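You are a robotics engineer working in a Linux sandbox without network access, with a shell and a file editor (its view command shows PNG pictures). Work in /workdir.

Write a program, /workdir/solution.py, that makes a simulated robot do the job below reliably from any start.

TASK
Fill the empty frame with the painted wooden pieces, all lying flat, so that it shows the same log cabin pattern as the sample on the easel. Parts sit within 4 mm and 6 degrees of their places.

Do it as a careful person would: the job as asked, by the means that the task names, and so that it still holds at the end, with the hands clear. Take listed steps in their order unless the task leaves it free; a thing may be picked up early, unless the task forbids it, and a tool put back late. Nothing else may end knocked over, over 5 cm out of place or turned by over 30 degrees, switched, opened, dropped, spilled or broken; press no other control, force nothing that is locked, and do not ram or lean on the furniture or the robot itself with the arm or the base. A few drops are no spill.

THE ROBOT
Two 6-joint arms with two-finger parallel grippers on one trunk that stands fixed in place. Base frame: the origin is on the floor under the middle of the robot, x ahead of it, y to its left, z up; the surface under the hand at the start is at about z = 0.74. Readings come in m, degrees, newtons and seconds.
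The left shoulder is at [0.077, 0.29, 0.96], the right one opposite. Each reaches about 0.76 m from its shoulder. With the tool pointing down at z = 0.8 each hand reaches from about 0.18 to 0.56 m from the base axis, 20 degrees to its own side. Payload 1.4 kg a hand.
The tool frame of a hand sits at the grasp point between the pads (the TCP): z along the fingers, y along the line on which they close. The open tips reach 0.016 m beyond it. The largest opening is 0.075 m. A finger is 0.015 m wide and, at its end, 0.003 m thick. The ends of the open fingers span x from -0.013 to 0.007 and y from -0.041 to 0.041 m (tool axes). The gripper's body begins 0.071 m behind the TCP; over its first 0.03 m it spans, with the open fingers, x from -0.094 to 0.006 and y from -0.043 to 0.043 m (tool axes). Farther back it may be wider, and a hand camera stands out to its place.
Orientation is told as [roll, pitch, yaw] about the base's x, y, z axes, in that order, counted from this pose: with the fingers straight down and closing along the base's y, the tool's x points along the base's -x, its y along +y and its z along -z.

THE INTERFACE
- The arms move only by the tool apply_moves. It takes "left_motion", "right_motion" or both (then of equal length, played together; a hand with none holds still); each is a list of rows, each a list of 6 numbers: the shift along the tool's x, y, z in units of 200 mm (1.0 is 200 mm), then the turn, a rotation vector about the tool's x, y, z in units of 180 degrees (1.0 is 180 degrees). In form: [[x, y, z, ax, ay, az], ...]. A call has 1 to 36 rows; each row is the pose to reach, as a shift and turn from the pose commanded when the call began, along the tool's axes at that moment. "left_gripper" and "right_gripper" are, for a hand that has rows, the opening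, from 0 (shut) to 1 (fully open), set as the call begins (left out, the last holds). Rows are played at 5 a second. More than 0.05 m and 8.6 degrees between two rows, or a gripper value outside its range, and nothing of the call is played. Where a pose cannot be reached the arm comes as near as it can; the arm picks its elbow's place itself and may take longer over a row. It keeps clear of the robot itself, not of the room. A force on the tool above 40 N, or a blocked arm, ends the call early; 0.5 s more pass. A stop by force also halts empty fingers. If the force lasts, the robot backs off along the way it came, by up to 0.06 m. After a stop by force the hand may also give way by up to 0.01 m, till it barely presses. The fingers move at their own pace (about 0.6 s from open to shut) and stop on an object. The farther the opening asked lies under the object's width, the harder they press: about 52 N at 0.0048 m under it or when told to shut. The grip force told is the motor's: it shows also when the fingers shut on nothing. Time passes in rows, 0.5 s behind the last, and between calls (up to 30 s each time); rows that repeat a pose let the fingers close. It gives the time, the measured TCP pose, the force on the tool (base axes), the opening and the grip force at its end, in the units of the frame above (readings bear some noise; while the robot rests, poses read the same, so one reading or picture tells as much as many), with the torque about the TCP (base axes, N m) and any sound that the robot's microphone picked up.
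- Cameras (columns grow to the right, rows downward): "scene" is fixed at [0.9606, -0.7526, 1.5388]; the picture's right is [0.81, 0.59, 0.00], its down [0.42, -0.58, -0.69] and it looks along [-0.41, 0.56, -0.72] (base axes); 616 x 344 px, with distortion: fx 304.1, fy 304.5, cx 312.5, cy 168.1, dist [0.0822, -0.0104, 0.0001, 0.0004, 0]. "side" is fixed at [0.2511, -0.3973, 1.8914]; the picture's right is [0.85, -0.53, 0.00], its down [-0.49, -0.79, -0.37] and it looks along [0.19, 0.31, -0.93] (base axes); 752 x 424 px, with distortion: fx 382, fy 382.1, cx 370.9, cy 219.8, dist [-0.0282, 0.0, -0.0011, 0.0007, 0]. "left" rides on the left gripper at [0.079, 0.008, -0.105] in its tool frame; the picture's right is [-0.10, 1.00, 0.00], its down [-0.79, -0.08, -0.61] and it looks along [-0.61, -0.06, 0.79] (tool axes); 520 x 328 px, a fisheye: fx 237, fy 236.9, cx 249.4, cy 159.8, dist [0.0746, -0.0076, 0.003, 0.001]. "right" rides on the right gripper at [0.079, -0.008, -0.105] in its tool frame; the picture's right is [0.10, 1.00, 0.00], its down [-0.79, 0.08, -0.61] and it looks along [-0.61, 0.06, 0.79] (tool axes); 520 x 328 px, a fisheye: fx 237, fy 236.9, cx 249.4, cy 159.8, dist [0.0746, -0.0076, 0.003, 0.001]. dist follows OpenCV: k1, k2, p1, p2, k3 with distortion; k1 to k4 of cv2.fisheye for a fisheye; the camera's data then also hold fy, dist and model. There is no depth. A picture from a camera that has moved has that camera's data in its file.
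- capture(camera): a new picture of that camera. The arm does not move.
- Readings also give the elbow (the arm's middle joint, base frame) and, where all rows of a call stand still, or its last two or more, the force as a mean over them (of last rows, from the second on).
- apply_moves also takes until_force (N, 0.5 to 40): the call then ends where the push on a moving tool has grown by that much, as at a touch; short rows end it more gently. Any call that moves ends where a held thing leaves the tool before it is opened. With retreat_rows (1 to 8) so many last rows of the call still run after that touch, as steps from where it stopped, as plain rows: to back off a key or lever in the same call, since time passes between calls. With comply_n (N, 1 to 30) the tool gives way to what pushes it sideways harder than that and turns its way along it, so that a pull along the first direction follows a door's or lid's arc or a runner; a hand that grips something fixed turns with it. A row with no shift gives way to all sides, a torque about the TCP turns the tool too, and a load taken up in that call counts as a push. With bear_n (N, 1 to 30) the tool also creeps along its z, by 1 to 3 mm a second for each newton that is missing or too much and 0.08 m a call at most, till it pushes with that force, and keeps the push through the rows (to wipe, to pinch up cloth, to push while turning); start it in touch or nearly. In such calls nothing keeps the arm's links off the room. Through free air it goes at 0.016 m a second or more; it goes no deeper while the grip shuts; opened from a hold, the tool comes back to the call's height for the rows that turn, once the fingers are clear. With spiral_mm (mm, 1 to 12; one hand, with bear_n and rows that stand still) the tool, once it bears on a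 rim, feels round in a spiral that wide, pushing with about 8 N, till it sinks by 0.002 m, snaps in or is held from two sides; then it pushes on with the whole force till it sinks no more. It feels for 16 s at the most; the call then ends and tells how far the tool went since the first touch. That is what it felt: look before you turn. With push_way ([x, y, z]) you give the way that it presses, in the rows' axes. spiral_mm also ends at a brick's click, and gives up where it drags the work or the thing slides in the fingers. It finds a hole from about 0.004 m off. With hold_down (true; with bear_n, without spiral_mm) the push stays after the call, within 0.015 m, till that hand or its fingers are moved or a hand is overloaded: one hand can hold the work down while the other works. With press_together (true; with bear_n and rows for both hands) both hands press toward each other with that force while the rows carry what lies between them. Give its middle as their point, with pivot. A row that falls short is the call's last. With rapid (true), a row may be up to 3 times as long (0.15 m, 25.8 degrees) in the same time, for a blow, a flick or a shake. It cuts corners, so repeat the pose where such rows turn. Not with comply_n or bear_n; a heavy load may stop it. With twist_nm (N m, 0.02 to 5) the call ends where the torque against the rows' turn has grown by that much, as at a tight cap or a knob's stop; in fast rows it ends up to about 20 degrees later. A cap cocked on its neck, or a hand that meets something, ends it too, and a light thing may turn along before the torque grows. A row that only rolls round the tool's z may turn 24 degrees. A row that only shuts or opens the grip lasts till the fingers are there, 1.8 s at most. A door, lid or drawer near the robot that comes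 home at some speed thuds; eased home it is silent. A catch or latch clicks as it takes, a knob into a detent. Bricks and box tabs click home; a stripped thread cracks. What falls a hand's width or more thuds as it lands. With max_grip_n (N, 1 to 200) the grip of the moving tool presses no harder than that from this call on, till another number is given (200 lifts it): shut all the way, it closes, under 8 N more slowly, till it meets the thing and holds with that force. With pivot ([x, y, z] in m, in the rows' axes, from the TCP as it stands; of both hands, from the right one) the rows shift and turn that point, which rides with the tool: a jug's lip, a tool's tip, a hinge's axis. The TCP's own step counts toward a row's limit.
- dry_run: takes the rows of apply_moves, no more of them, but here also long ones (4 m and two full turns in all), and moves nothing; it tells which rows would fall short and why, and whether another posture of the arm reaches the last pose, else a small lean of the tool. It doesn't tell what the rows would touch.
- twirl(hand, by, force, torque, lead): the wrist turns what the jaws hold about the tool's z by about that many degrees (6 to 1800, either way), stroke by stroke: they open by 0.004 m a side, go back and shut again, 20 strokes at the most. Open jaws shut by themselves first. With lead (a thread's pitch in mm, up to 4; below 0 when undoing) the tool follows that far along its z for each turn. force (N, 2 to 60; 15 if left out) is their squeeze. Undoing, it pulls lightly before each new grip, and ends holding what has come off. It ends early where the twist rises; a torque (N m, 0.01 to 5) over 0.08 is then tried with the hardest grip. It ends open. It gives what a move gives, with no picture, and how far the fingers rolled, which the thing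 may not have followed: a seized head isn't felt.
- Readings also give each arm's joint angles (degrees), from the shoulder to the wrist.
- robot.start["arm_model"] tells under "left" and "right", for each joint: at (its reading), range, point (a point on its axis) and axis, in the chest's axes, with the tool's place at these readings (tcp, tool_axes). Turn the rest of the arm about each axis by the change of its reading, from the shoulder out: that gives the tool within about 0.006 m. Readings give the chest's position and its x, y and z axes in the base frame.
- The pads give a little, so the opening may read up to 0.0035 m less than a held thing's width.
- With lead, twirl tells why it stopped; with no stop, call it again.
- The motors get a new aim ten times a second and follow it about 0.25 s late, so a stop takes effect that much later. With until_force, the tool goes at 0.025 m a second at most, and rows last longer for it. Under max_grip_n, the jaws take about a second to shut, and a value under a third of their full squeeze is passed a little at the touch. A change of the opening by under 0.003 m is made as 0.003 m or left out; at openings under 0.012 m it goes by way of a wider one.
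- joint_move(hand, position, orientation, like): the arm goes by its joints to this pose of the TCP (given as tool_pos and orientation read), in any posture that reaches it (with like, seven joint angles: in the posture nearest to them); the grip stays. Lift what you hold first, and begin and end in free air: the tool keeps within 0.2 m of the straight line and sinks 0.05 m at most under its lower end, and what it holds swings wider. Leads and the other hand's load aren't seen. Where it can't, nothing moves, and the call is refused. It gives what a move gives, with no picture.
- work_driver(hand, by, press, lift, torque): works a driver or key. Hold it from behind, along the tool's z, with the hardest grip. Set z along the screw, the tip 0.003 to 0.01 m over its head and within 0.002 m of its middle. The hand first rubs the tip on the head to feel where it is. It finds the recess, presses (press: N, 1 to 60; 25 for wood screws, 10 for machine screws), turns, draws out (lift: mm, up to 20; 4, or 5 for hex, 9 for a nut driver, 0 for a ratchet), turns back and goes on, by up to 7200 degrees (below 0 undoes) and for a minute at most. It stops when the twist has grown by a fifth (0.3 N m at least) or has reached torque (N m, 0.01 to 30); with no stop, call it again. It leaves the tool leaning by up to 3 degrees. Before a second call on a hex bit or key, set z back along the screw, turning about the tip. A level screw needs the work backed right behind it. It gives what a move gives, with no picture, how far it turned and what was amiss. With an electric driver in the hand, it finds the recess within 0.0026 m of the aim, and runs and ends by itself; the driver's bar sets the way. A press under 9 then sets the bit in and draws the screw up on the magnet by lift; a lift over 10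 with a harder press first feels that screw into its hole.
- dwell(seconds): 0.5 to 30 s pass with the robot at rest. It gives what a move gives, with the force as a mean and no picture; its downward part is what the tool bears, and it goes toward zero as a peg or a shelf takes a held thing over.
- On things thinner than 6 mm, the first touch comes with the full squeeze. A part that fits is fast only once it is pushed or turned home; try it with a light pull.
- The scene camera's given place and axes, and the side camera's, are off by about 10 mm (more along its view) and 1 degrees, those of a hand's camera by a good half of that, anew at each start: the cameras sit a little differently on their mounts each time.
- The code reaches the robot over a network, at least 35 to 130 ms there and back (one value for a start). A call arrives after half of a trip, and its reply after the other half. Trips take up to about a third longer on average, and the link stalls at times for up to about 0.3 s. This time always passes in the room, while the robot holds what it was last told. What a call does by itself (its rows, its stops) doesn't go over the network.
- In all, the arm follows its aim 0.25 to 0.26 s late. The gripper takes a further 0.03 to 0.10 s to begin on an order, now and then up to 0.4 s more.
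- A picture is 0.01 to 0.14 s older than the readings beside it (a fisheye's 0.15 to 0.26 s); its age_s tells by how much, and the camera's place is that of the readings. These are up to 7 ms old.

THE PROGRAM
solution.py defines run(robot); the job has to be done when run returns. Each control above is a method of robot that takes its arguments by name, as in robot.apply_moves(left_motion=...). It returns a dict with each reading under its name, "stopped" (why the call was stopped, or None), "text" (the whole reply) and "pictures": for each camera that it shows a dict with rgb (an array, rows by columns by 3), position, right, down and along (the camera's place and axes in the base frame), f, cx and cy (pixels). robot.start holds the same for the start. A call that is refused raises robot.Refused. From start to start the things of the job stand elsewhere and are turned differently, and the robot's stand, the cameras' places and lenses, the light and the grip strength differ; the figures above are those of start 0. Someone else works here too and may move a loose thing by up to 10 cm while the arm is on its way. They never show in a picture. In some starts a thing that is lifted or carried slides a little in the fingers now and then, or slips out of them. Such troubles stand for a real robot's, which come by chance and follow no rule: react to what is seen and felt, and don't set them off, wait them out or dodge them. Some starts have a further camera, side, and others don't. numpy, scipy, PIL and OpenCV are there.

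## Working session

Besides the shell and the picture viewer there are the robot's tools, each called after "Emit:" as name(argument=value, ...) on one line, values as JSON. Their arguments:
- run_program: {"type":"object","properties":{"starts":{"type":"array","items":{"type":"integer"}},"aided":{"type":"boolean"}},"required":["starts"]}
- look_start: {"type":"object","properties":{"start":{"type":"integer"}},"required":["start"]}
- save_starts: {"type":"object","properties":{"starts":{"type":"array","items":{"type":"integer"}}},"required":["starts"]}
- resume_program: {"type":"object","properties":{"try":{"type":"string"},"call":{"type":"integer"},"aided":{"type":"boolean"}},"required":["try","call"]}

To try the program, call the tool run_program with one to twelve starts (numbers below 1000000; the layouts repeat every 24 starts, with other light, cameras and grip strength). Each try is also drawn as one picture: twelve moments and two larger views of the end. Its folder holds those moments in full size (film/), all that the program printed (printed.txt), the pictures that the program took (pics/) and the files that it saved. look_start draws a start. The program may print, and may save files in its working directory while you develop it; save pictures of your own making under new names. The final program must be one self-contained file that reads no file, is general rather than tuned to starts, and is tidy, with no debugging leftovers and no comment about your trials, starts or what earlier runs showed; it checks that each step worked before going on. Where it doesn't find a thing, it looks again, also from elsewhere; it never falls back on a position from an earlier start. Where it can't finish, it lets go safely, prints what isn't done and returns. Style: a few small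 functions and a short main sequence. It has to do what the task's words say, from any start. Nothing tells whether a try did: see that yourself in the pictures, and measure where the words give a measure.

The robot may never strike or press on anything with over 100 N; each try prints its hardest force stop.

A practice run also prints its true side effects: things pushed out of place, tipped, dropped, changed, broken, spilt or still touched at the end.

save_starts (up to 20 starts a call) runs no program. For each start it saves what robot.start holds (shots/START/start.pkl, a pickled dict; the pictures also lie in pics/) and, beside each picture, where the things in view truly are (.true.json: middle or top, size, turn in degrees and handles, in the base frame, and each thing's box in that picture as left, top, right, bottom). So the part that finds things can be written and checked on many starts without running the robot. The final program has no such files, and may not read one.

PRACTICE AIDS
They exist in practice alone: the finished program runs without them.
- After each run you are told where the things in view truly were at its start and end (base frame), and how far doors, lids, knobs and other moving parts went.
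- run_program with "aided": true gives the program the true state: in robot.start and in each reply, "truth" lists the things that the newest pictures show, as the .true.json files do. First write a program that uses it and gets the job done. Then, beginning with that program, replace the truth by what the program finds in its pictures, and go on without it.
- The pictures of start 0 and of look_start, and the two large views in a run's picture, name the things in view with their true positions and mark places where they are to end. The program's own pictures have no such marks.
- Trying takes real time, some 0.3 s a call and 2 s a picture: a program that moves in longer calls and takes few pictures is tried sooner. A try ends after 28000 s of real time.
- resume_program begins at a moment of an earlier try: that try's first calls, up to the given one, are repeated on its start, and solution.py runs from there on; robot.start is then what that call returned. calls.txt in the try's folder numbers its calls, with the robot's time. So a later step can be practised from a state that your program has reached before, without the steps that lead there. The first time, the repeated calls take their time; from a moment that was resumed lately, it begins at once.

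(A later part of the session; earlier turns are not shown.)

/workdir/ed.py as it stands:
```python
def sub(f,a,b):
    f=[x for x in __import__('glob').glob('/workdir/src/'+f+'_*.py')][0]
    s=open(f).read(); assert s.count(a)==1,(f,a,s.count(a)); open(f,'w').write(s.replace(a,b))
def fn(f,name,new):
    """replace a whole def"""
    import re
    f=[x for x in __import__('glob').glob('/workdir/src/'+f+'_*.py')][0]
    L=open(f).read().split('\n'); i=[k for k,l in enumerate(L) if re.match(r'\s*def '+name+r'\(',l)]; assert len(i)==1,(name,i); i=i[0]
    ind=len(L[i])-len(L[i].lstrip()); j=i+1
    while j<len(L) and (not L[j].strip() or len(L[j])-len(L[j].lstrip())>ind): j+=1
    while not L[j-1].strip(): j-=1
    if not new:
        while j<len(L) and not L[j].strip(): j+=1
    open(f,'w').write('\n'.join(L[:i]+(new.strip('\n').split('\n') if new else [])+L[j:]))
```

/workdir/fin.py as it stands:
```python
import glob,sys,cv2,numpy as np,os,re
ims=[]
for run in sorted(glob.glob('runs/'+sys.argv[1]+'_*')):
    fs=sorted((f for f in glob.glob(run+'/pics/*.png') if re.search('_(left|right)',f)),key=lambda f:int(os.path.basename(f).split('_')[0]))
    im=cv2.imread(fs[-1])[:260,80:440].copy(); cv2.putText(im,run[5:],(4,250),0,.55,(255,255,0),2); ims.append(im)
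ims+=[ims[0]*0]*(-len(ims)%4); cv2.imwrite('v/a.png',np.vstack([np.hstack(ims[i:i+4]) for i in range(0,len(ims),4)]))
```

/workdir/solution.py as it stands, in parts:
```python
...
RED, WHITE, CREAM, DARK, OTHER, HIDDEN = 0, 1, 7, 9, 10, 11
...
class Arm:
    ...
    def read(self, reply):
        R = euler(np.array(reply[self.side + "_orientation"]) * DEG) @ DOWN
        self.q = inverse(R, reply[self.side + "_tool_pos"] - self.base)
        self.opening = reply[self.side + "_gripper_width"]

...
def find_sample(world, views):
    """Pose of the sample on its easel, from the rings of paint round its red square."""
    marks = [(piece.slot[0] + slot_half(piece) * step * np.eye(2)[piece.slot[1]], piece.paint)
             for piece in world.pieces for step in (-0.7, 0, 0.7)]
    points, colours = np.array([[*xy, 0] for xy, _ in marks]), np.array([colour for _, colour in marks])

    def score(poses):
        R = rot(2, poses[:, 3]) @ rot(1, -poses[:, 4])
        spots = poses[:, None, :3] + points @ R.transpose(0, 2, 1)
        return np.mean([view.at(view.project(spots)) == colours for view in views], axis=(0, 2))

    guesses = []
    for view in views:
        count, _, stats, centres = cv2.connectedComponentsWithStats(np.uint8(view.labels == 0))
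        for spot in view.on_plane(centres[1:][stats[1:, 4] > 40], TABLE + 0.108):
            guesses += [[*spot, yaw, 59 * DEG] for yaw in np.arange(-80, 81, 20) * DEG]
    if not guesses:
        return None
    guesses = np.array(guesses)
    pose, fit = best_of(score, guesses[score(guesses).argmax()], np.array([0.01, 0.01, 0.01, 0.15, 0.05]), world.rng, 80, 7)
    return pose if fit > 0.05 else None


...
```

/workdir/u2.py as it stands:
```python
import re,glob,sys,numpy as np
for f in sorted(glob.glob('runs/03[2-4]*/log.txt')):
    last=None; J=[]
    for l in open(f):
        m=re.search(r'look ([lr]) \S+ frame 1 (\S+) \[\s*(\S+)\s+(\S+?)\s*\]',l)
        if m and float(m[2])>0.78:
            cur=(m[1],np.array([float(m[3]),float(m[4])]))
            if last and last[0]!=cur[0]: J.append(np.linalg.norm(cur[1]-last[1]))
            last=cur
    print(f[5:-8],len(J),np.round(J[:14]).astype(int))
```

Emit:
run_program(starts=[122,141,146,165,145,151,164,167])

```text
start 122: the program ran to its end; ended at 1108 s after 607 calls; force stops 0; side effects: none; picture: runs/035_start122/film.png
truly, at the start (base frame, m): empty frame middle [0.529, 0.042, 0.747], turned -88.0 degrees; red wooden square middle [0.707, 0.439, 0.749], turned -52.0 degrees; white wooden strip middle [0.281, -0.157, 0.749], turned -87.0 degrees; white wooden strip middle [0.606, 0.289, 0.749], turned -19.0 degrees; green wooden strip middle [0.589, 0.504, 0.749], turned -64.0 degrees; green wooden strip middle [0.615, 0.437, 0.749], turned -8.0 degrees; yellow wooden strip middle [0.51, 0.334, 0.749], turned -158.0 degrees; yellow wooden strip middle [0.299, -0.271, 0.749], turned 139.0 degrees; blue wooden strip middle [0.359, 0.545, 0.749], turned -90.0 degrees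; blue wooden strip middle [0.308, -0.05, 0.749], turned -18.0 degrees; pink wooden strip middle [0.286, 0.074, 0.749], turned 132.0 degrees; pink wooden strip middle [0.581, -0.418, 0.749], turned -36.0 degrees; purple wooden strip middle [0.27, 0.31, 0.749], turned -108.0 degrees; purple wooden strip middle [0.644, -0.231, 0.749], turned -110.0 degrees; cream wooden strip middle [0.455, 0.45, 0.749], turned 119.0 degrees; cream wooden strip middle [0.47, -0.162, 0.749], turned -45.0 degrees
truly, at the end (base frame, m): empty frame middle [0.53, 0.042, 0.747], turned -88.0 degrees; red wooden square middle [0.531, 0.044, 0.755], turned 2.0 degrees; white wooden strip middle [0.558, 0.045, 0.755], turned -88.0 degrees; white wooden strip middle [0.541, 0.017, 0.755], turned 2.0 degrees; green wooden strip middle [0.504, 0.034, 0.755], turned 92.0 degrees; green wooden strip middle [0.53, 0.071, 0.755], turned 2.0 degrees; yellow wooden strip middle [0.576, 0.045, 0.755], turned 92.0 degrees; yellow wooden strip middle [0.542, -0.001, 0.755], turned -178.0 degrees; blue wooden strip middle [0.487, 0.033, 0.755], turned 92.0 degrees; blue wooden strip middle [0.53, 0.089, 0.755], turned 2.0 degrees; pink wooden strip middle [0.594, 0.045, 0.755], turned -88.0 degrees; pink wooden strip middle [0.542, -0.019, 0.755], turned 2.0 degrees; purple wooden strip middle [0.468, 0.032, 0.755], turned 92.0 degrees; purple wooden strip middle [0.529, 0.106, 0.755], turned 2.0 degrees; cream wooden strip middle [0.612, 0.046, 0.755], turned 92.0 degrees; cream wooden strip middle [0.542, -0.037, 0.755], turned 2.0 degrees

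start 141: the program ran to its end; ended at 978 s after 578 calls; force stops 0; side effects: none; picture: runs/035_start141/film.png
truly, at the start (base frame, m): empty frame middle [0.405, -0.079, 0.747], turned -3.0 degrees; red wooden square middle [0.601, -0.176, 0.749], turned 117.0 degrees; white wooden strip middle [0.459, -0.227, 0.749], turned 157.0 degrees; white wooden strip middle [0.532, 0.177, 0.749], turned -64.0 degrees; green wooden strip middle [0.57, 0.384, 0.749], turned 160.0 degrees; green wooden strip middle [0.543, 0.273, 0.749], turned -169.0 degrees; yellow wooden strip middle [0.62, 0.072, 0.749], turned 160.0 degrees; yellow wooden strip middle [0.235, -0.301, 0.749], turned -65.0 degrees; blue wooden strip middle [0.657, 0.194, 0.749], turned -1.0 degrees; blue wooden strip middle [0.623, -0.331, 0.749], turned -76.0 degrees; pink wooden strip middle [0.451, -0.373, 0.749], turned 10.0 degrees; pink wooden strip middle [0.297, -0.612, 0.749], turned -159.0 degrees; purple wooden strip middle [0.361, 0.122, 0.749], turned 70.0 degrees; purple wooden strip middle [0.484, -0.447, 0.749], turned 9.0 degrees; cream wooden strip middle [0.324, 0.37, 0.749], turned -154.0 degrees; cream wooden strip middle [0.367, -0.309, 0.749], turned 13.0 degrees
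truly, at the end (base frame, m): empty frame middle [0.406, -0.078, 0.747], turned -3.0 degrees; red wooden square middle [0.407, -0.077, 0.755], turned 87.0 degrees; white wooden strip middle [0.435, -0.078, 0.755], turned -93.0 degrees; white wooden strip middle [0.414, -0.104, 0.755], turned -4.0 degrees; green wooden strip middle [0.38, -0.084, 0.755], turned 86.0 degrees; green wooden strip middle [0.409, -0.05, 0.755], turned 177.0 degrees; yellow wooden strip middle [0.452, -0.08, 0.755], turned 87.0 degrees; yellow wooden strip middle [0.413, -0.123, 0.755], turned -3.0 degrees; blue wooden strip middle [0.362, -0.083, 0.755], turned -94.0 degrees; blue wooden strip middle [0.41, -0.032, 0.755], turned -3.0 degrees; pink wooden strip middle [0.47, -0.081, 0.755], turned 87.0 degrees; pink wooden strip middle [0.412, -0.14, 0.755], turned 177.0 degrees; purple wooden strip middle [0.344, -0.082, 0.755], turned 87.0 degrees; purple wooden strip middle [0.411, -0.014, 0.755], turned -3.0 degrees; cream wooden strip middle [0.488, -0.082, 0.755], turned -93.0 degrees; cream wooden strip middle [0.411, -0.16, 0.755], turned -4.0 degrees

start 146: the program ran to its end; ended at 1175 s after 638 calls; force stops 0; side effects: none; picture: runs/035_start146/film.png
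truly, at the start (base frame, m): empty frame middle [0.529, 0.042, 0.747], turned -88.0 degrees; red wooden square middle [0.707, 0.439, 0.749], turned -52.0 degrees; white wooden strip middle [0.281, -0.157, 0.749], turned -87.0 degrees; white wooden strip middle [0.606, 0.289, 0.749], turned -19.0 degrees; green wooden strip middle [0.589, 0.504, 0.749], turned -64.0 degrees; green wooden strip middle [0.615, 0.437, 0.749], turned -8.0 degrees; yellow wooden strip middle [0.51, 0.334, 0.749], turned -158.0 degrees; yellow wooden strip middle [0.299, -0.271, 0.749], turned 139.0 degrees; blue wooden strip middle [0.359, 0.545, 0.749], turned -90.0 degrees; blue wooden strip middle [0.308, -0.05, 0.749], turned -18.0 degrees; pink wooden strip middle [0.286, 0.074, 0.749], turned 132.0 degrees; pink wooden strip middle [0.581, -0.418, 0.749], turned -36.0 degrees; purple wooden strip middle [0.27, 0.31, 0.749], turned -108.0 degrees; purple wooden strip middle [0.644, -0.231, 0.749], turned -110.0 degrees; cream wooden strip middle [0.455, 0.45, 0.749], turned 119.0 degrees; cream wooden strip middle [0.47, -0.162, 0.749], turned -45.0 degrees
truly, at the end (base frame, m): empty frame middle [0.53, 0.042, 0.747], turned -88.0 degrees; red wooden square middle [0.531, 0.044, 0.755], turned -88.0 degrees; white wooden strip middle [0.558, 0.045, 0.755], turned -88.0 degrees; white wooden strip middle [0.541, 0.017, 0.755], turned 2.0 degrees; green wooden strip middle [0.504, 0.033, 0.755], turned 92.0 degrees; green wooden strip middle [0.53, 0.071, 0.755], turned 2.0 degrees; yellow wooden strip middle [0.576, 0.045, 0.755], turned 92.0 degrees; yellow wooden strip middle [0.541, -0.001, 0.755], turned -178.0 degrees; blue wooden strip middle [0.486, 0.033, 0.755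], turned 92.0 degrees; blue wooden strip middle [0.529, 0.089, 0.755], turned 2.0 degrees; pink wooden strip middle [0.594, 0.046, 0.755], turned -88.0 degrees; pink wooden strip middle [0.542, -0.019, 0.755], turned 2.0 degrees; purple wooden strip middle [0.468, 0.033, 0.755], turned 92.0 degrees; purple wooden strip middle [0.529, 0.106, 0.755], turned 2.0 degrees; cream wooden strip middle [0.612, 0.046, 0.755], turned 92.0 degrees; cream wooden strip middle [0.542, -0.037, 0.755], turned 2.0 degrees

start 165: the program ran to its end; ended at 1047 s after 619 calls; force stops 0; side effects: none; picture: runs/035_start165/film.png
truly, at the start (base frame, m): empty frame middle [0.405, -0.079, 0.747], turned -3.0 degrees; red wooden square middle [0.601, -0.176, 0.749], turned 117.0 degrees; white wooden strip middle [0.459, -0.227, 0.749], turned 157.0 degrees; white wooden strip middle [0.532, 0.177, 0.749], turned -64.0 degrees; green wooden strip middle [0.57, 0.384, 0.749], turned 160.0 degrees; green wooden strip middle [0.543, 0.273, 0.749], turned -169.0 degrees; yellow wooden strip middle [0.62, 0.072, 0.749], turned 160.0 degrees; yellow wooden strip middle [0.235, -0.301, 0.749], turned -65.0 degrees; blue wooden strip middle [0.657, 0.194, 0.749], turned -1.0 degrees; blue wooden strip middle [0.623, -0.331, 0.749], turned -76.0 degrees; pink wooden strip middle [0.451, -0.373, 0.749], turned 10.0 degrees; pink wooden strip middle [0.297, -0.612, 0.749], turned -159.0 degrees; purple wooden strip middle [0.361, 0.122, 0.749], turned 70.0 degrees; purple wooden strip middle [0.484, -0.447, 0.749], turned 9.0 degrees; cream wooden strip middle [0.324, 0.37, 0.749], turned -154.0 degrees; cream wooden strip middle [0.367, -0.309, 0.749],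 turned 13.0 degrees
truly, at the end (base frame, m): empty frame middle [0.409, -0.078, 0.747], turned -2.0 degrees; red wooden square middle [0.409, -0.076, 0.755], turned 88.0 degrees; white wooden strip middle [0.437, -0.077, 0.755], turned -92.0 degrees; white wooden strip middle [0.418, -0.103, 0.755], turned -2.0 degrees; green wooden strip middle [0.382, -0.084, 0.755], turned 88.0 degrees; green wooden strip middle [0.411, -0.049, 0.755], turned 178.0 degrees; yellow wooden strip middle [0.455, -0.078, 0.755], turned 88.0 degrees; yellow wooden strip middle [0.417, -0.121, 0.755], turned -2.0 degrees; blue wooden strip middle [0.365, -0.083, 0.755], turned -92.0 degrees; blue wooden strip middle [0.412, -0.031, 0.755], turned -2.0 degrees; pink wooden strip middle [0.473, -0.079, 0.755], turned 88.0 degrees; pink wooden strip middle [0.417, -0.139, 0.755], turned 178.0 degrees; purple wooden strip middle [0.347, -0.083, 0.755], turned 88.0 degrees; purple wooden strip middle [0.412, -0.013, 0.755], turned -2.0 degrees; cream wooden strip middle [0.491, -0.079, 0.755], turned -92.0 degrees; cream wooden strip middle [0.416, -0.158, 0.755], turned -2.0 degrees

start 145: the program ran to its end; ended at 1213 s after 693 calls; force stops 0; side effects: none; picture: runs/035_start145/film.png
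truly, at the start (base frame, m): empty frame middle [0.569, -0.139, 0.747], turned 11.0 degrees; red wooden square middle [0.31, 0.06, 0.749], turned -125.0 degrees; white wooden strip middle [0.322, -0.182, 0.749], turned -141.0 degrees; white wooden strip middle [0.566, 0.069, 0.749], turned -141.0 degrees; green wooden strip middle [0.313, 0.2, 0.749], turned -22.0 degrees; green wooden strip middle [0.499, 0.038, 0.749], turned -98.0 degrees; yellow wooden strip middle [0.372, 0.119, 0.749], turned -83.0 degrees; yellow wooden strip middle [0.449, -0.612, 0.749], turned -85.0 degrees; blue wooden strip middle [0.375, -0.052, 0.749], turned -119.0 degrees; blue wooden strip middle [0.665, -0.357, 0.749], turned 155.0 degrees; pink wooden strip middle [0.33, -0.3, 0.749], turned -69.0 degrees; pink wooden strip middle [0.323, -0.503, 0.749], turned 113.0 degrees; purple wooden strip middle [0.507, 0.351, 0.749], turned -57.0 degrees; purple wooden strip middle [0.476, -0.434, 0.749], turned 0.0 degrees; cream wooden strip middle [0.506, 0.193, 0.749], turned 138.0 degrees; cream wooden strip middle [0.464, -0.334, 0.749], turned 35.0 degrees
truly, at the end (base frame, m): empty frame middle [0.571, -0.136, 0.747], turned 10.0 degrees; red wooden square middle [0.572, -0.134, 0.755], turned -170.0 degrees; white wooden strip middle [0.598, -0.129, 0.755], turned 100.0 degrees; white wooden strip middle [0.585, -0.159, 0.755], turned -170.0 degrees; green wooden strip middle [0.547, -0.148, 0.755], turned -80.0 degrees; green wooden strip middle [0.567, -0.107, 0.755], turned -170.0 degrees; yellow wooden strip middle [0.616, -0.126, 0.755], turned -80.0 degrees; yellow wooden strip middle [0.589, -0.177, 0.755], turned 10.0 degrees; blue wooden strip middle [0.529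, -0.151, 0.755], turned -80.0 degrees; blue wooden strip middle [0.564, -0.09, 0.755], turned -170.0 degrees; pink wooden strip middle [0.634, -0.123, 0.755], turned -80.0 degrees; pink wooden strip middle [0.592, -0.195, 0.755], turned -170.0 degrees; purple wooden strip middle [0.511, -0.154, 0.755], turned -80.0 degrees; purple wooden strip middle [0.56, -0.072, 0.755], turned 10.0 degrees; cream wooden strip middle [0.651, -0.12, 0.755], turned 100.0 degrees; cream wooden strip middle [0.595, -0.212, 0.755], turned 10.0 degrees

start 151: the program ran to its end; ended at 1213 s after 670 calls; force stops 0; side effects: none; picture: runs/035_start151/film.png
truly, at the start (base frame, m): empty frame middle [0.536, 0.061, 0.747], turned -88.0 degrees; red wooden square middle [0.533, 0.313, 0.749], turned -68.0 degrees; white wooden strip middle [0.712, -0.351, 0.749], turned -22.0 degrees; white wooden strip middle [0.418, 0.223, 0.749], turned -4.0 degrees; green wooden strip middle [0.445, 0.304, 0.749], turned 5.0 degrees; green wooden strip middle [0.39, 0.396, 0.749], turned 83.0 degrees; yellow wooden strip middle [0.29, 0.247, 0.749], turned -60.0 degrees; yellow wooden strip middle [0.22, -0.02, 0.749], turned -180.0 degrees; blue wooden strip middle [0.766, 0.254, 0.749], turned -123.0 degrees; blue wooden strip middle [0.5, -0.505, 0.749], turned 146.0 degrees; pink wooden strip middle [0.311, -0.36, 0.749], turned -109.0 degrees; pink wooden strip middle [0.461, -0.412, 0.749], turned 2.0 degrees; purple wooden strip middle [0.616, 0.474, 0.749], turned -159.0 degrees; purple wooden strip middle [0.636, -0.274, 0.749], turned 178.0 degrees; cream wooden strip middle [0.388, 0.516, 0.749], turned -14.0 degrees; cream wooden strip middle [0.462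, -0.2, 0.749], turned 35.0 degrees
truly, at the end (base frame, m): empty frame middle [0.538, 0.062, 0.747], turned -88.0 degrees; red wooden square middle [0.539, 0.064, 0.755], turned -88.0 degrees; white wooden strip middle [0.567, 0.064, 0.755], turned 92.0 degrees; white wooden strip middle [0.549, 0.037, 0.755], turned 2.0 degrees; green wooden strip middle [0.513, 0.054, 0.755], turned -88.0 degrees; green wooden strip middle [0.539, 0.091, 0.755], turned 2.0 degrees; yellow wooden strip middle [0.585, 0.065, 0.755], turned 92.0 degrees; yellow wooden strip middle [0.55, 0.019, 0.755], turned -178.0 degrees; blue wooden strip middle [0.495, 0.053, 0.755], turned 92.0 degrees; blue wooden strip middle [0.539, 0.109, 0.755], turned 2.0 degrees; pink wooden strip middle [0.603, 0.065, 0.755], turned 92.0 degrees; pink wooden strip middle [0.55, 0.001, 0.755], turned 2.0 degrees; purple wooden strip middle [0.477, 0.053, 0.755], turned 92.0 degrees; purple wooden strip middle [0.537, 0.126, 0.755], turned 2.0 degrees; cream wooden strip middle [0.62, 0.066, 0.755], turned -88.0 degrees; cream wooden strip middle [0.551, -0.017, 0.755], turned 2.0 degrees

start 164: the program ran to its end; ended at 1231 s after 680 calls; force stops 0; side effects: none; picture: runs/035_start164/film.png
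truly, at the start (base frame, m): empty frame middle [0.594, -0.075, 0.747], turned 94.0 degrees; red wooden square middle [0.522, 0.207, 0.749], turned -14.0 degrees; white wooden strip middle [0.606, -0.551, 0.749], turned -152.0 degrees; white wooden strip middle [0.508, 0.156, 0.749], turned -5.0 degrees; green wooden strip middle [0.593, 0.251, 0.749], turned -128.0 degrees; green wooden strip middle [0.519, 0.433, 0.749], turned -1.0 degrees; yellow wooden strip middle [0.49, 0.356, 0.749], turned 64.0 degrees; yellow wooden strip middle [0.354, -0.486, 0.749], turned -117.0 degrees; blue wooden strip middle [0.437, 0.186, 0.749], turned 105.0 degrees; blue wooden strip middle [0.404, -0.131, 0.749], turned -77.0 degrees; pink wooden strip middle [0.33, -0.367, 0.749], turned -129.0 degrees; pink wooden strip middle [0.486, -0.513, 0.749], turned -71.0 degrees; purple wooden strip middle [0.351, 0.074, 0.749], turned 113.0 degrees; purple wooden strip middle [0.395, -0.271, 0.749], turned -163.0 degrees; cream wooden strip middle [0.277, 0.239, 0.749], turned 100.0 degrees; cream wooden strip middle [0.572, -0.231, 0.749], turned 176.0 degrees
truly, at the end (base frame, m): empty frame middle [0.594, -0.075, 0.747], turned 94.0 degrees; red wooden square middle [0.596, -0.073, 0.755], turned 3.0 degrees; white wooden strip middle [0.622, -0.071, 0.755], turned 93.0 degrees; white wooden strip middle [0.606, -0.099, 0.755], turned 4.0 degrees; green wooden strip middle [0.57, -0.083, 0.755], turned 93.0 degrees; green wooden strip middle [0.594, -0.046, 0.755], turned 4.0 degrees; yellow wooden strip middle [0.641, -0.07, 0.755], turned -87.0 degrees; yellow wooden strip middle [0.608, -0.117, 0.755], turned 3.0 degrees; blue wooden strip middle [0.552, -0.085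, 0.755], turned 94.0 degrees; blue wooden strip middle [0.593, -0.028, 0.755], turned -176.0 degrees; pink wooden strip middle [0.659, -0.069, 0.755], turned 94.0 degrees; pink wooden strip middle [0.608, -0.135, 0.755], turned 3.0 degrees; purple wooden strip middle [0.533, -0.086, 0.755], turned -86.0 degrees; purple wooden strip middle [0.592, -0.01, 0.755], turned -176.0 degrees; cream wooden strip middle [0.676, -0.068, 0.755], turned 94.0 degrees; cream wooden strip middle [0.609, -0.154, 0.755], turned -177.0 degrees

start 167: the program ran to its end; ended at 1011 s after 590 calls; force stops 0; side effects: none; picture: runs/035_start167/film.png
truly, at the start (base frame, m): empty frame middle [0.514, -0.147, 0.747], turned -110.0 degrees; red wooden square middle [0.698, 0.181, 0.749], turned 57.0 degrees; white wooden strip middle [0.437, -0.432, 0.749], turned -46.0 degrees; white wooden strip middle [0.741, 0.114, 0.749], turned -7.0 degrees; green wooden strip middle [0.612, 0.166, 0.749], turned 164.0 degrees; green wooden strip middle [0.523, 0.366, 0.749], turned -49.0 degrees; yellow wooden strip middle [0.459, 0.385, 0.749], turned -99.0 degrees; yellow wooden strip middle [0.529, -0.452, 0.749], turned -4.0 degrees; blue wooden strip middle [0.351, 0.169, 0.749], turned -120.0 degrees; blue wooden strip middle [0.301, -0.16, 0.749], turned 29.0 degrees; pink wooden strip middle [0.434, -0.373, 0.749], turned -179.0 degrees; pink wooden strip middle [0.564, -0.587, 0.749], turned -17.0 degrees; purple wooden strip middle [0.527, 0.058, 0.749], turned 5.0 degrees; purple wooden strip middle [0.674, -0.345, 0.749], turned 172.0 degrees; cream wooden strip middle [0.487, 0.284, 0.749], turned -16.0 degrees; cream wooden strip middle [0.245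, -0.434, 0.749], turned -136.0 degrees
truly, at the end (base frame, m): empty frame middle [0.52, -0.148, 0.747], turned -109.0 degrees; red wooden square middle [0.522, -0.147, 0.755], turned -19.0 degrees; white wooden strip middle [0.547, -0.156, 0.755], turned 71.0 degrees; white wooden strip middle [0.521, -0.176, 0.755], turned 161.0 degrees; green wooden strip middle [0.493, -0.147, 0.755], turned -109.0 degrees; green wooden strip middle [0.53, -0.122, 0.755], turned -19.0 degrees; yellow wooden strip middle [0.564, -0.162, 0.755], turned -109.0 degrees; yellow wooden strip middle [0.515, -0.192, 0.755], turned -19.0 degrees; blue wooden strip middle [0.476, -0.141, 0.755], turned -109.0 degrees; blue wooden strip middle [0.536, -0.105, 0.755], turned -19.0 degrees; pink wooden strip middle [0.581, -0.168, 0.755], turned -109.0 degrees; pink wooden strip middle [0.509, -0.21, 0.755], turned -19.0 degrees; purple wooden strip middle [0.459, -0.135, 0.755], turned 71.0 degrees; purple wooden strip middle [0.542, -0.088, 0.755], turned 161.0 degrees; cream wooden strip middle [0.597, -0.174, 0.755], turned -109.0 degrees; cream wooden strip middle [0.503, -0.227, 0.755], turned 161.0 degrees
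```

```bash
cd /workdir && export OMP_NUM_THREADS=1 OPENBLAS_NUM_THREADS=1 && python fin.py 035 && N=1 ./ev.sh 035 | cut -c1-700; grep -h "Not done" runs/035*/printed.txt; sed -i 's/03\[2-4\]/035/' u2.py && python u2.py
```

```text
035_start122 l8 cre144: Pl(-20,0,4) S50[49,50;1,2 z4,0 r0] nl24x+45[13,8;2,3] nr34x+20[-0,4;2,2] nl24x+12. | l72 gre72: Pl(-20,0,31) S.>[2,2;-1,0] nl24x+10.>[2,2;-1,-0] | l157 cre162: Pr(-10,0,47) S[5,6;0,1]>[6,6;0,1] nr24x+14.>[5,5;-0,2] nr24x+13.>[3,3;0,0] nr24x+12[-0,-0;-0,2]>. | audit [] {end t 1108.3 cpu 127}
035_start141 l0 tea180: Pl(0,0,18)!2 find@2 Pl(0,0,18) S. | l48 blu108: Pr(-10,-12,18) R Pr(0,0,0) R Pr(0,0,0) S. | l125 pin126: Pr(0,0,0) S {STOP stopped in row 4 (right hand): the held thing left the tool; the commanded pose is no}? find@128 Pr(0,0,0) S. | l144 cre162: Pr(0,0,-9) S[4,4;0,2]>[4,4;0,3] nl34x+11[4,4;-0,1]>[4,4;0,3] nl34x+12.>[0,0;0,3] | audit [] {end t 978.2 cpu 111}
035_start145 l0 tea180: Pl(0,-22,-28)!3 find@3 Pl(0,-22,28) R Pr(20,0,5) R Pr(10,0,-38) S. | l26 cre144: Pl(0,0,9) R Pr(10,0,-2) S90[92,91;5,5 z2,4 r-0] nr12x+45[52,54;6,6] nr24x+45[15,18;4,4] nr24x+25[-0,-0;4,4]>[-0,-1;4,4] nr34y+13[-2,-1;3,3]>[-0,-1;4,4] nr34y+13[-2,0;2,2]>[-0,-0;3,3] | l65 pin108: Pr(0,0,-9) S80[80,80;1,1] nr12x+45[41,42;2,2] nr24x+45[4,4;0,0]>[3,4;0,0] nr24x+12. | l92 yel72: Pr(10,0,-20) S60[61,61;4,4 z4,2 r0] nr12x+45[22,23;2,2] nr12x+30. | l115 whi36: Pr(0,0,0) S40[40,40;3,3] nr12x+45[2,2;4,4]>[2,2;3,3] nr12y+11[4,3;-0,-0]>[4,3;-1,-1] nr12x+12. | audit [] {end t 1212.5 cpu 146}
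035_start146 l0 tea180: Pl(10,0,-20) S[1,1;-0,-0 z4,0 r-2]>. | l8 cre144: Pl(-20,0,4) S50[49,49;4,4 z5,0 r-1] nl22x+45[15,10;4,4] nr34x+21[-0,4;6,6]>[-0,4;5,5] nl24x+12[-1,-0;4,4]>[-1,-0;5,5] nr34y+14. | l64 yel72: Pl(0,0,0) R {STOP stopped in row 20 (left hand): the held thing left the tool; the commanded pose is no} find@68 Pl(-20,0,31) S. | l77 gre72: Pl(-20,0,31) S[2,2;-1,-0]>[3,3;-1,-0] nl24x+10.>[2,3;-1,-1] nl24x+11.>[2,2;-2,-1] | l165 cre162: Pr(-10,0,47) S {STOP stopped in row 7 (right hand): the held thing left the tool; the commanded pose is no}? find@168 Pr(10,0,-47) S[7,7;1,1] nl24x+15. | audit [] {end t 1175.0 cpu 131}
035_start151 l8 cre144: Pl(-20,0,40) S90[92,91;4,4] nl24x+45[58,50;6,6] nl34x+45[12,24;7,7] nl24x+31? nr44y+26[2,-0;2,2]>. | l41 pin108: Pr(-20,0,49) S60[60,59;1,1] nl24x+45[24,19;2,3] nl34x+30[-1,-1;3,3]>. | l56 blu108: Pr(0,0,18)!58 Pr(0,0,0) R Pl(10,0,-29) S. | l136 blu90: shovel60y+55? shovel60y+57? shovel60x-61? Pl(40,-17,-33) R shovel0x+23? Pl(10,0,-20) S. | l178 cre162: Pr(20,0,-22) S[4,4;0,1]>[6,6;1,0] nr24x+13.>[4,4;0,1] nr24x+12. | audit [] {end t 1213.0 cpu 130}
035_start164 l9 cre144: Pr(20,0,-49) S130[130,130;4,4] nr24x+45[90,96;0,0] nr24x+45[58,55;1,2] nr34x+45[16,25;1,1] nr44x+31. | l38 pin108: Pr(-10,0,20) S100[99,99;1,1] nr24x+45[60,64;1,1] nr34x+45[21,27;0,1] nr34x+33. | l63 yel72: Pl(0,0,0) R Pr(-10,0,29) S80[81,80;4,4] nr24x+45[42,44;3,3] nr34x+45[4,7;1,1]>[4,8;1,1] nr34x+15. | l99 whi36: Pr(40,0,-19) R Pr(-10,0,11) S70[63,63;2,2] nr24x+45[25,25;2,2] nr24x+33. | audit [] {end t 1230.6 cpu 134}
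035_start165 l0 tea180: Pl(0,0,18)!3 find@3 Pl(10,0,43) S[-1,-0;0,-1 z1,5 r4]>. | l19 cre144: Pl(0,0,0) R Pr(0,0,-9) S[-1,-0;1,1 z5,2 r0]>. | l40 pin108: Pr(0,0,0) S[-1,-1;1,1 z4,1 r1]>. | l79 whi36: Pr(0,0,0) {STOP stopped in row 5 (right hand): the held thing left the tool; the commanded pose is no}!82 find@82 Pr(0,0,0) S. | l134 pin126: Pr(0,0,0) {STOP stopped in row 5 (right hand): the held thing left the tool; the commanded pose is no}!136 find@136 Pr(0,0,0) S. | l162 tea162: Pr(-10,-12,51) S[2,-0;2,2 z-4,7 r0]>[3,2;1,1 z6,7 r-15] nr15x+12[1,1;0,0 z4,6 r-11]>[1,1;1,1 z6,5 r-12] nr12x+11[1,1;1,1 z5,7 r-11]>[1,0;0,0 z7,5 r-13] nl12x+11[2,2;-0,-0]>. | audit [] {end t 1046.8 cpu 145}
035_start167 l13 cre144: Pl(0,0,0) R Pr(20,0,-49) S[-0,-1;2,2 z4,2 r0]>. | l142 pur126: Pr(20,0,-58) S[4,2;1,1]>[4,3;-0,-0] nr0x+11[0,1;0,0 z6,-1 r-2]>. | audit [] {end t 1010.5 cpu 118}
035_start122 9 [0 1 0 0 0 0 0 0 0]
035_start141 15 [0 0 0 0 2 0 0 0 1 0 1 0 1 0]
035_start145 7 [0 0 0 1 0 1 1]
035_start146 16 [0 1 0 1 0 0 0 0 0 0 0 0 0 0]
035_start151 14 [1 1 0 1 0 1 1 0 0 0 0 0 0 1]
035_start164 13 [0 0 0 0 0 0 0 0 0 0 0 0 0]
035_start165 17 [0 0 0 0 0 0 1 0 0 0 1 0 1 1]
035_start167 10 [0 0 0 0 0 0 1 0 0 0]
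```

View /workdir/v/a.png

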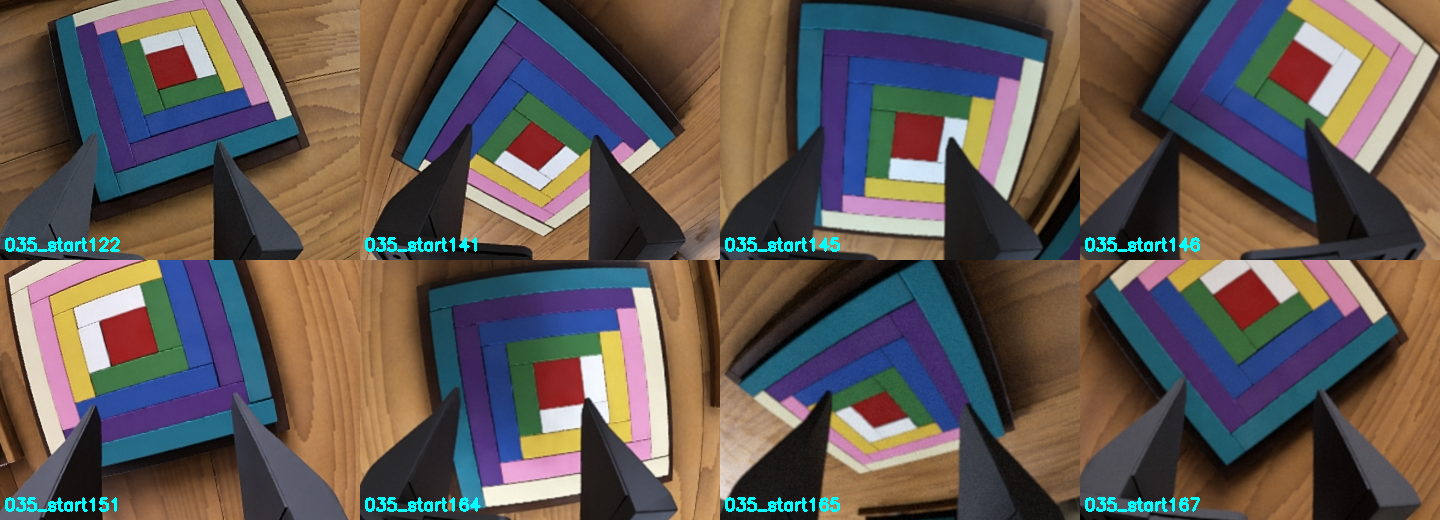

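```bash
cd /workdir && cat build.sh && ./build.sh final && wc solution.py && python - <<'E'
import ast,re,collections
s=open('solution.py').read(); t=ast.parse(s)
words=collections.Counter(re.findall(r'[A-Za-z_]\w*',s))
defs=[n.name for n in ast.walk(t) if isinstance(n,(ast.FunctionDef,ast.ClassDef))]
consts=[x.id for n in t.body if isinstance(n,ast.Assign) for tg in n.targets for x in ast.walk(tg) if isinstance(x,ast.Name)]
print('used once:',[d for d in defs+consts if words[d]<2])
for f in ast.walk(t):
    if isinstance(f,ast.FunctionDef):
        st={x.id for x in ast.walk(f) if isinstance(x,ast.Name) and isinstance(x.ctx,ast.Store)}|{a.arg for a in f.args.args}
        ld={x.id for x in ast.walk(f) if isinstance(x,ast.Name) and isinstance(x.ctx,ast.Load)}
        u=st-ld-{'_','self'}
        if u: print(f.name,u)
print('longest fns',sorted([(f.end_lineno-f.lineno+1,f.name) for f in ast.walk(t) if isinstance(f,ast.FunctionDef)])[-6:])
print('max line',max(map(len,s.split('\n'))))
E
grep -nE "open\(|pickle|imwrite|truth|debug|print\(" solution.py; grep -n "#" solution.py | cut -c1-170
```

```text
#!/bin/bash
cd /workdir; cat src/[a-y]_*.py > solution.py; [ "$1" = final ] || cat dev_tail.py $1 >> solution.py; python -c "import ast;ast.parse(open('solution.py').read())"
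 1726 11135 86152 solution.py
used once: ['run', '__str__']
find_sample {'count'}
longest fns [(26, 'plan_push'), (28, 'discover'), (30, 'make_map'), (32, 'seat'), (35, 'absorb'), (35, 'align')]
max line 139
439:            print("The", self.side, "arm refused a move:", refusal)
1714:        print("Not done: the sample or the frame was not found.")
1726:        print("Not done: the", piece, "is not in its place.")
17:# ---------------------------------------------------------------- geometry
127:# ---------------------------------------------------------------- the things
203:# Sections of a finger from its tip up: z, x of its back and front, y of its inner and outer face.
233:# ---------------------------------------------------------------- pictures
354:# ---------------------------------------------------------------- the arms
356:# What may be wrong with an arm's readings: lasting and passing joint offsets,
357:# shift and turn of its base, shift and turn of its camera.
504:# ---------------------------------------------------------------- tracking
506:# How far a body may be from its estimate: x, y, z, roll, pitch and yaw.
716:            # Where only a sliver of the next face shows, the edge found may be that face's far one.
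837:# ---------------------------------------------------------------- the first survey
839:# Bearing, radius, height, tilt, lean and turn of the tool.
1058:# ---------------------------------------------------------------- planning
1214:        # A finger that slopes over the piece would pin it down, and a high push would roll one that is not flat.
1304:# ---------------------------------------------------------------- looking and moving about
1441:# ---------------------------------------------------------------- handling the pieces
1551:    # The first piece dips its far end to feel the walls; one that nothing would stop stays a little short.
1571:            # The last two drop in beside the wall only if all that lies before them is packed tight.
1617:# ---------------------------------------------------------------- the job
1679:        # One that will not quite go home is left for the next pieces to press in.
```

```bash
cd /workdir && python - <<'E'
from ed import *
sub('f','''        count, _, stats, centres = cv2.connectedComponentsWithStats(np.uint8(view.labels == 0))''','''        _, _, stats, centres = cv2.connectedComponentsWithStats(np.uint8(view.labels == RED))''')
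E
./build.sh final && grep -n "RED" solution.py | head; tail -22 solution.py; md5sum solution.py; cp solution.py final_036.py
```

```text
134:RED, WHITE, CREAM, DARK, OTHER, HIDDEN = 0, 1, 7, 9, 10, 11
183:    pieces = [Body(RED, [2 * STRIP, 2 * STRIP, STRIP], (np.zeros(2), 0))]
921:        _, _, stats, centres = cv2.connectedComponentsWithStats(np.uint8(view.labels == RED))
        if inspect(world, carried(world.pose(world.frame), 0.025 * corner), 0.2):
            sightings = {piece: count + piece.seen for piece, count in sightings.items()}
    return [piece for piece in world.in_order
            if not (sightings[piece] and world.flatten(piece) and in_place(world, piece, 4 * MM))]


def run(robot):
    world = survey(robot)
    if world is None:
        print("Not done: the sample or the frame was not found.")
        return
    to_do = world.in_order
    for piece in to_do:
        find(world, piece)
    for _ in range(3):
        if to_do:
            all(lay(world, piece) for piece in to_do)
            to_do = audit(world)
    for arm in world.arms:
        park(world, arm)
    for piece in to_do:
        print("Not done: the", piece, "is not in its place.")
d1b0cfe3e7c347261e16230916864dd8  solution.py
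```

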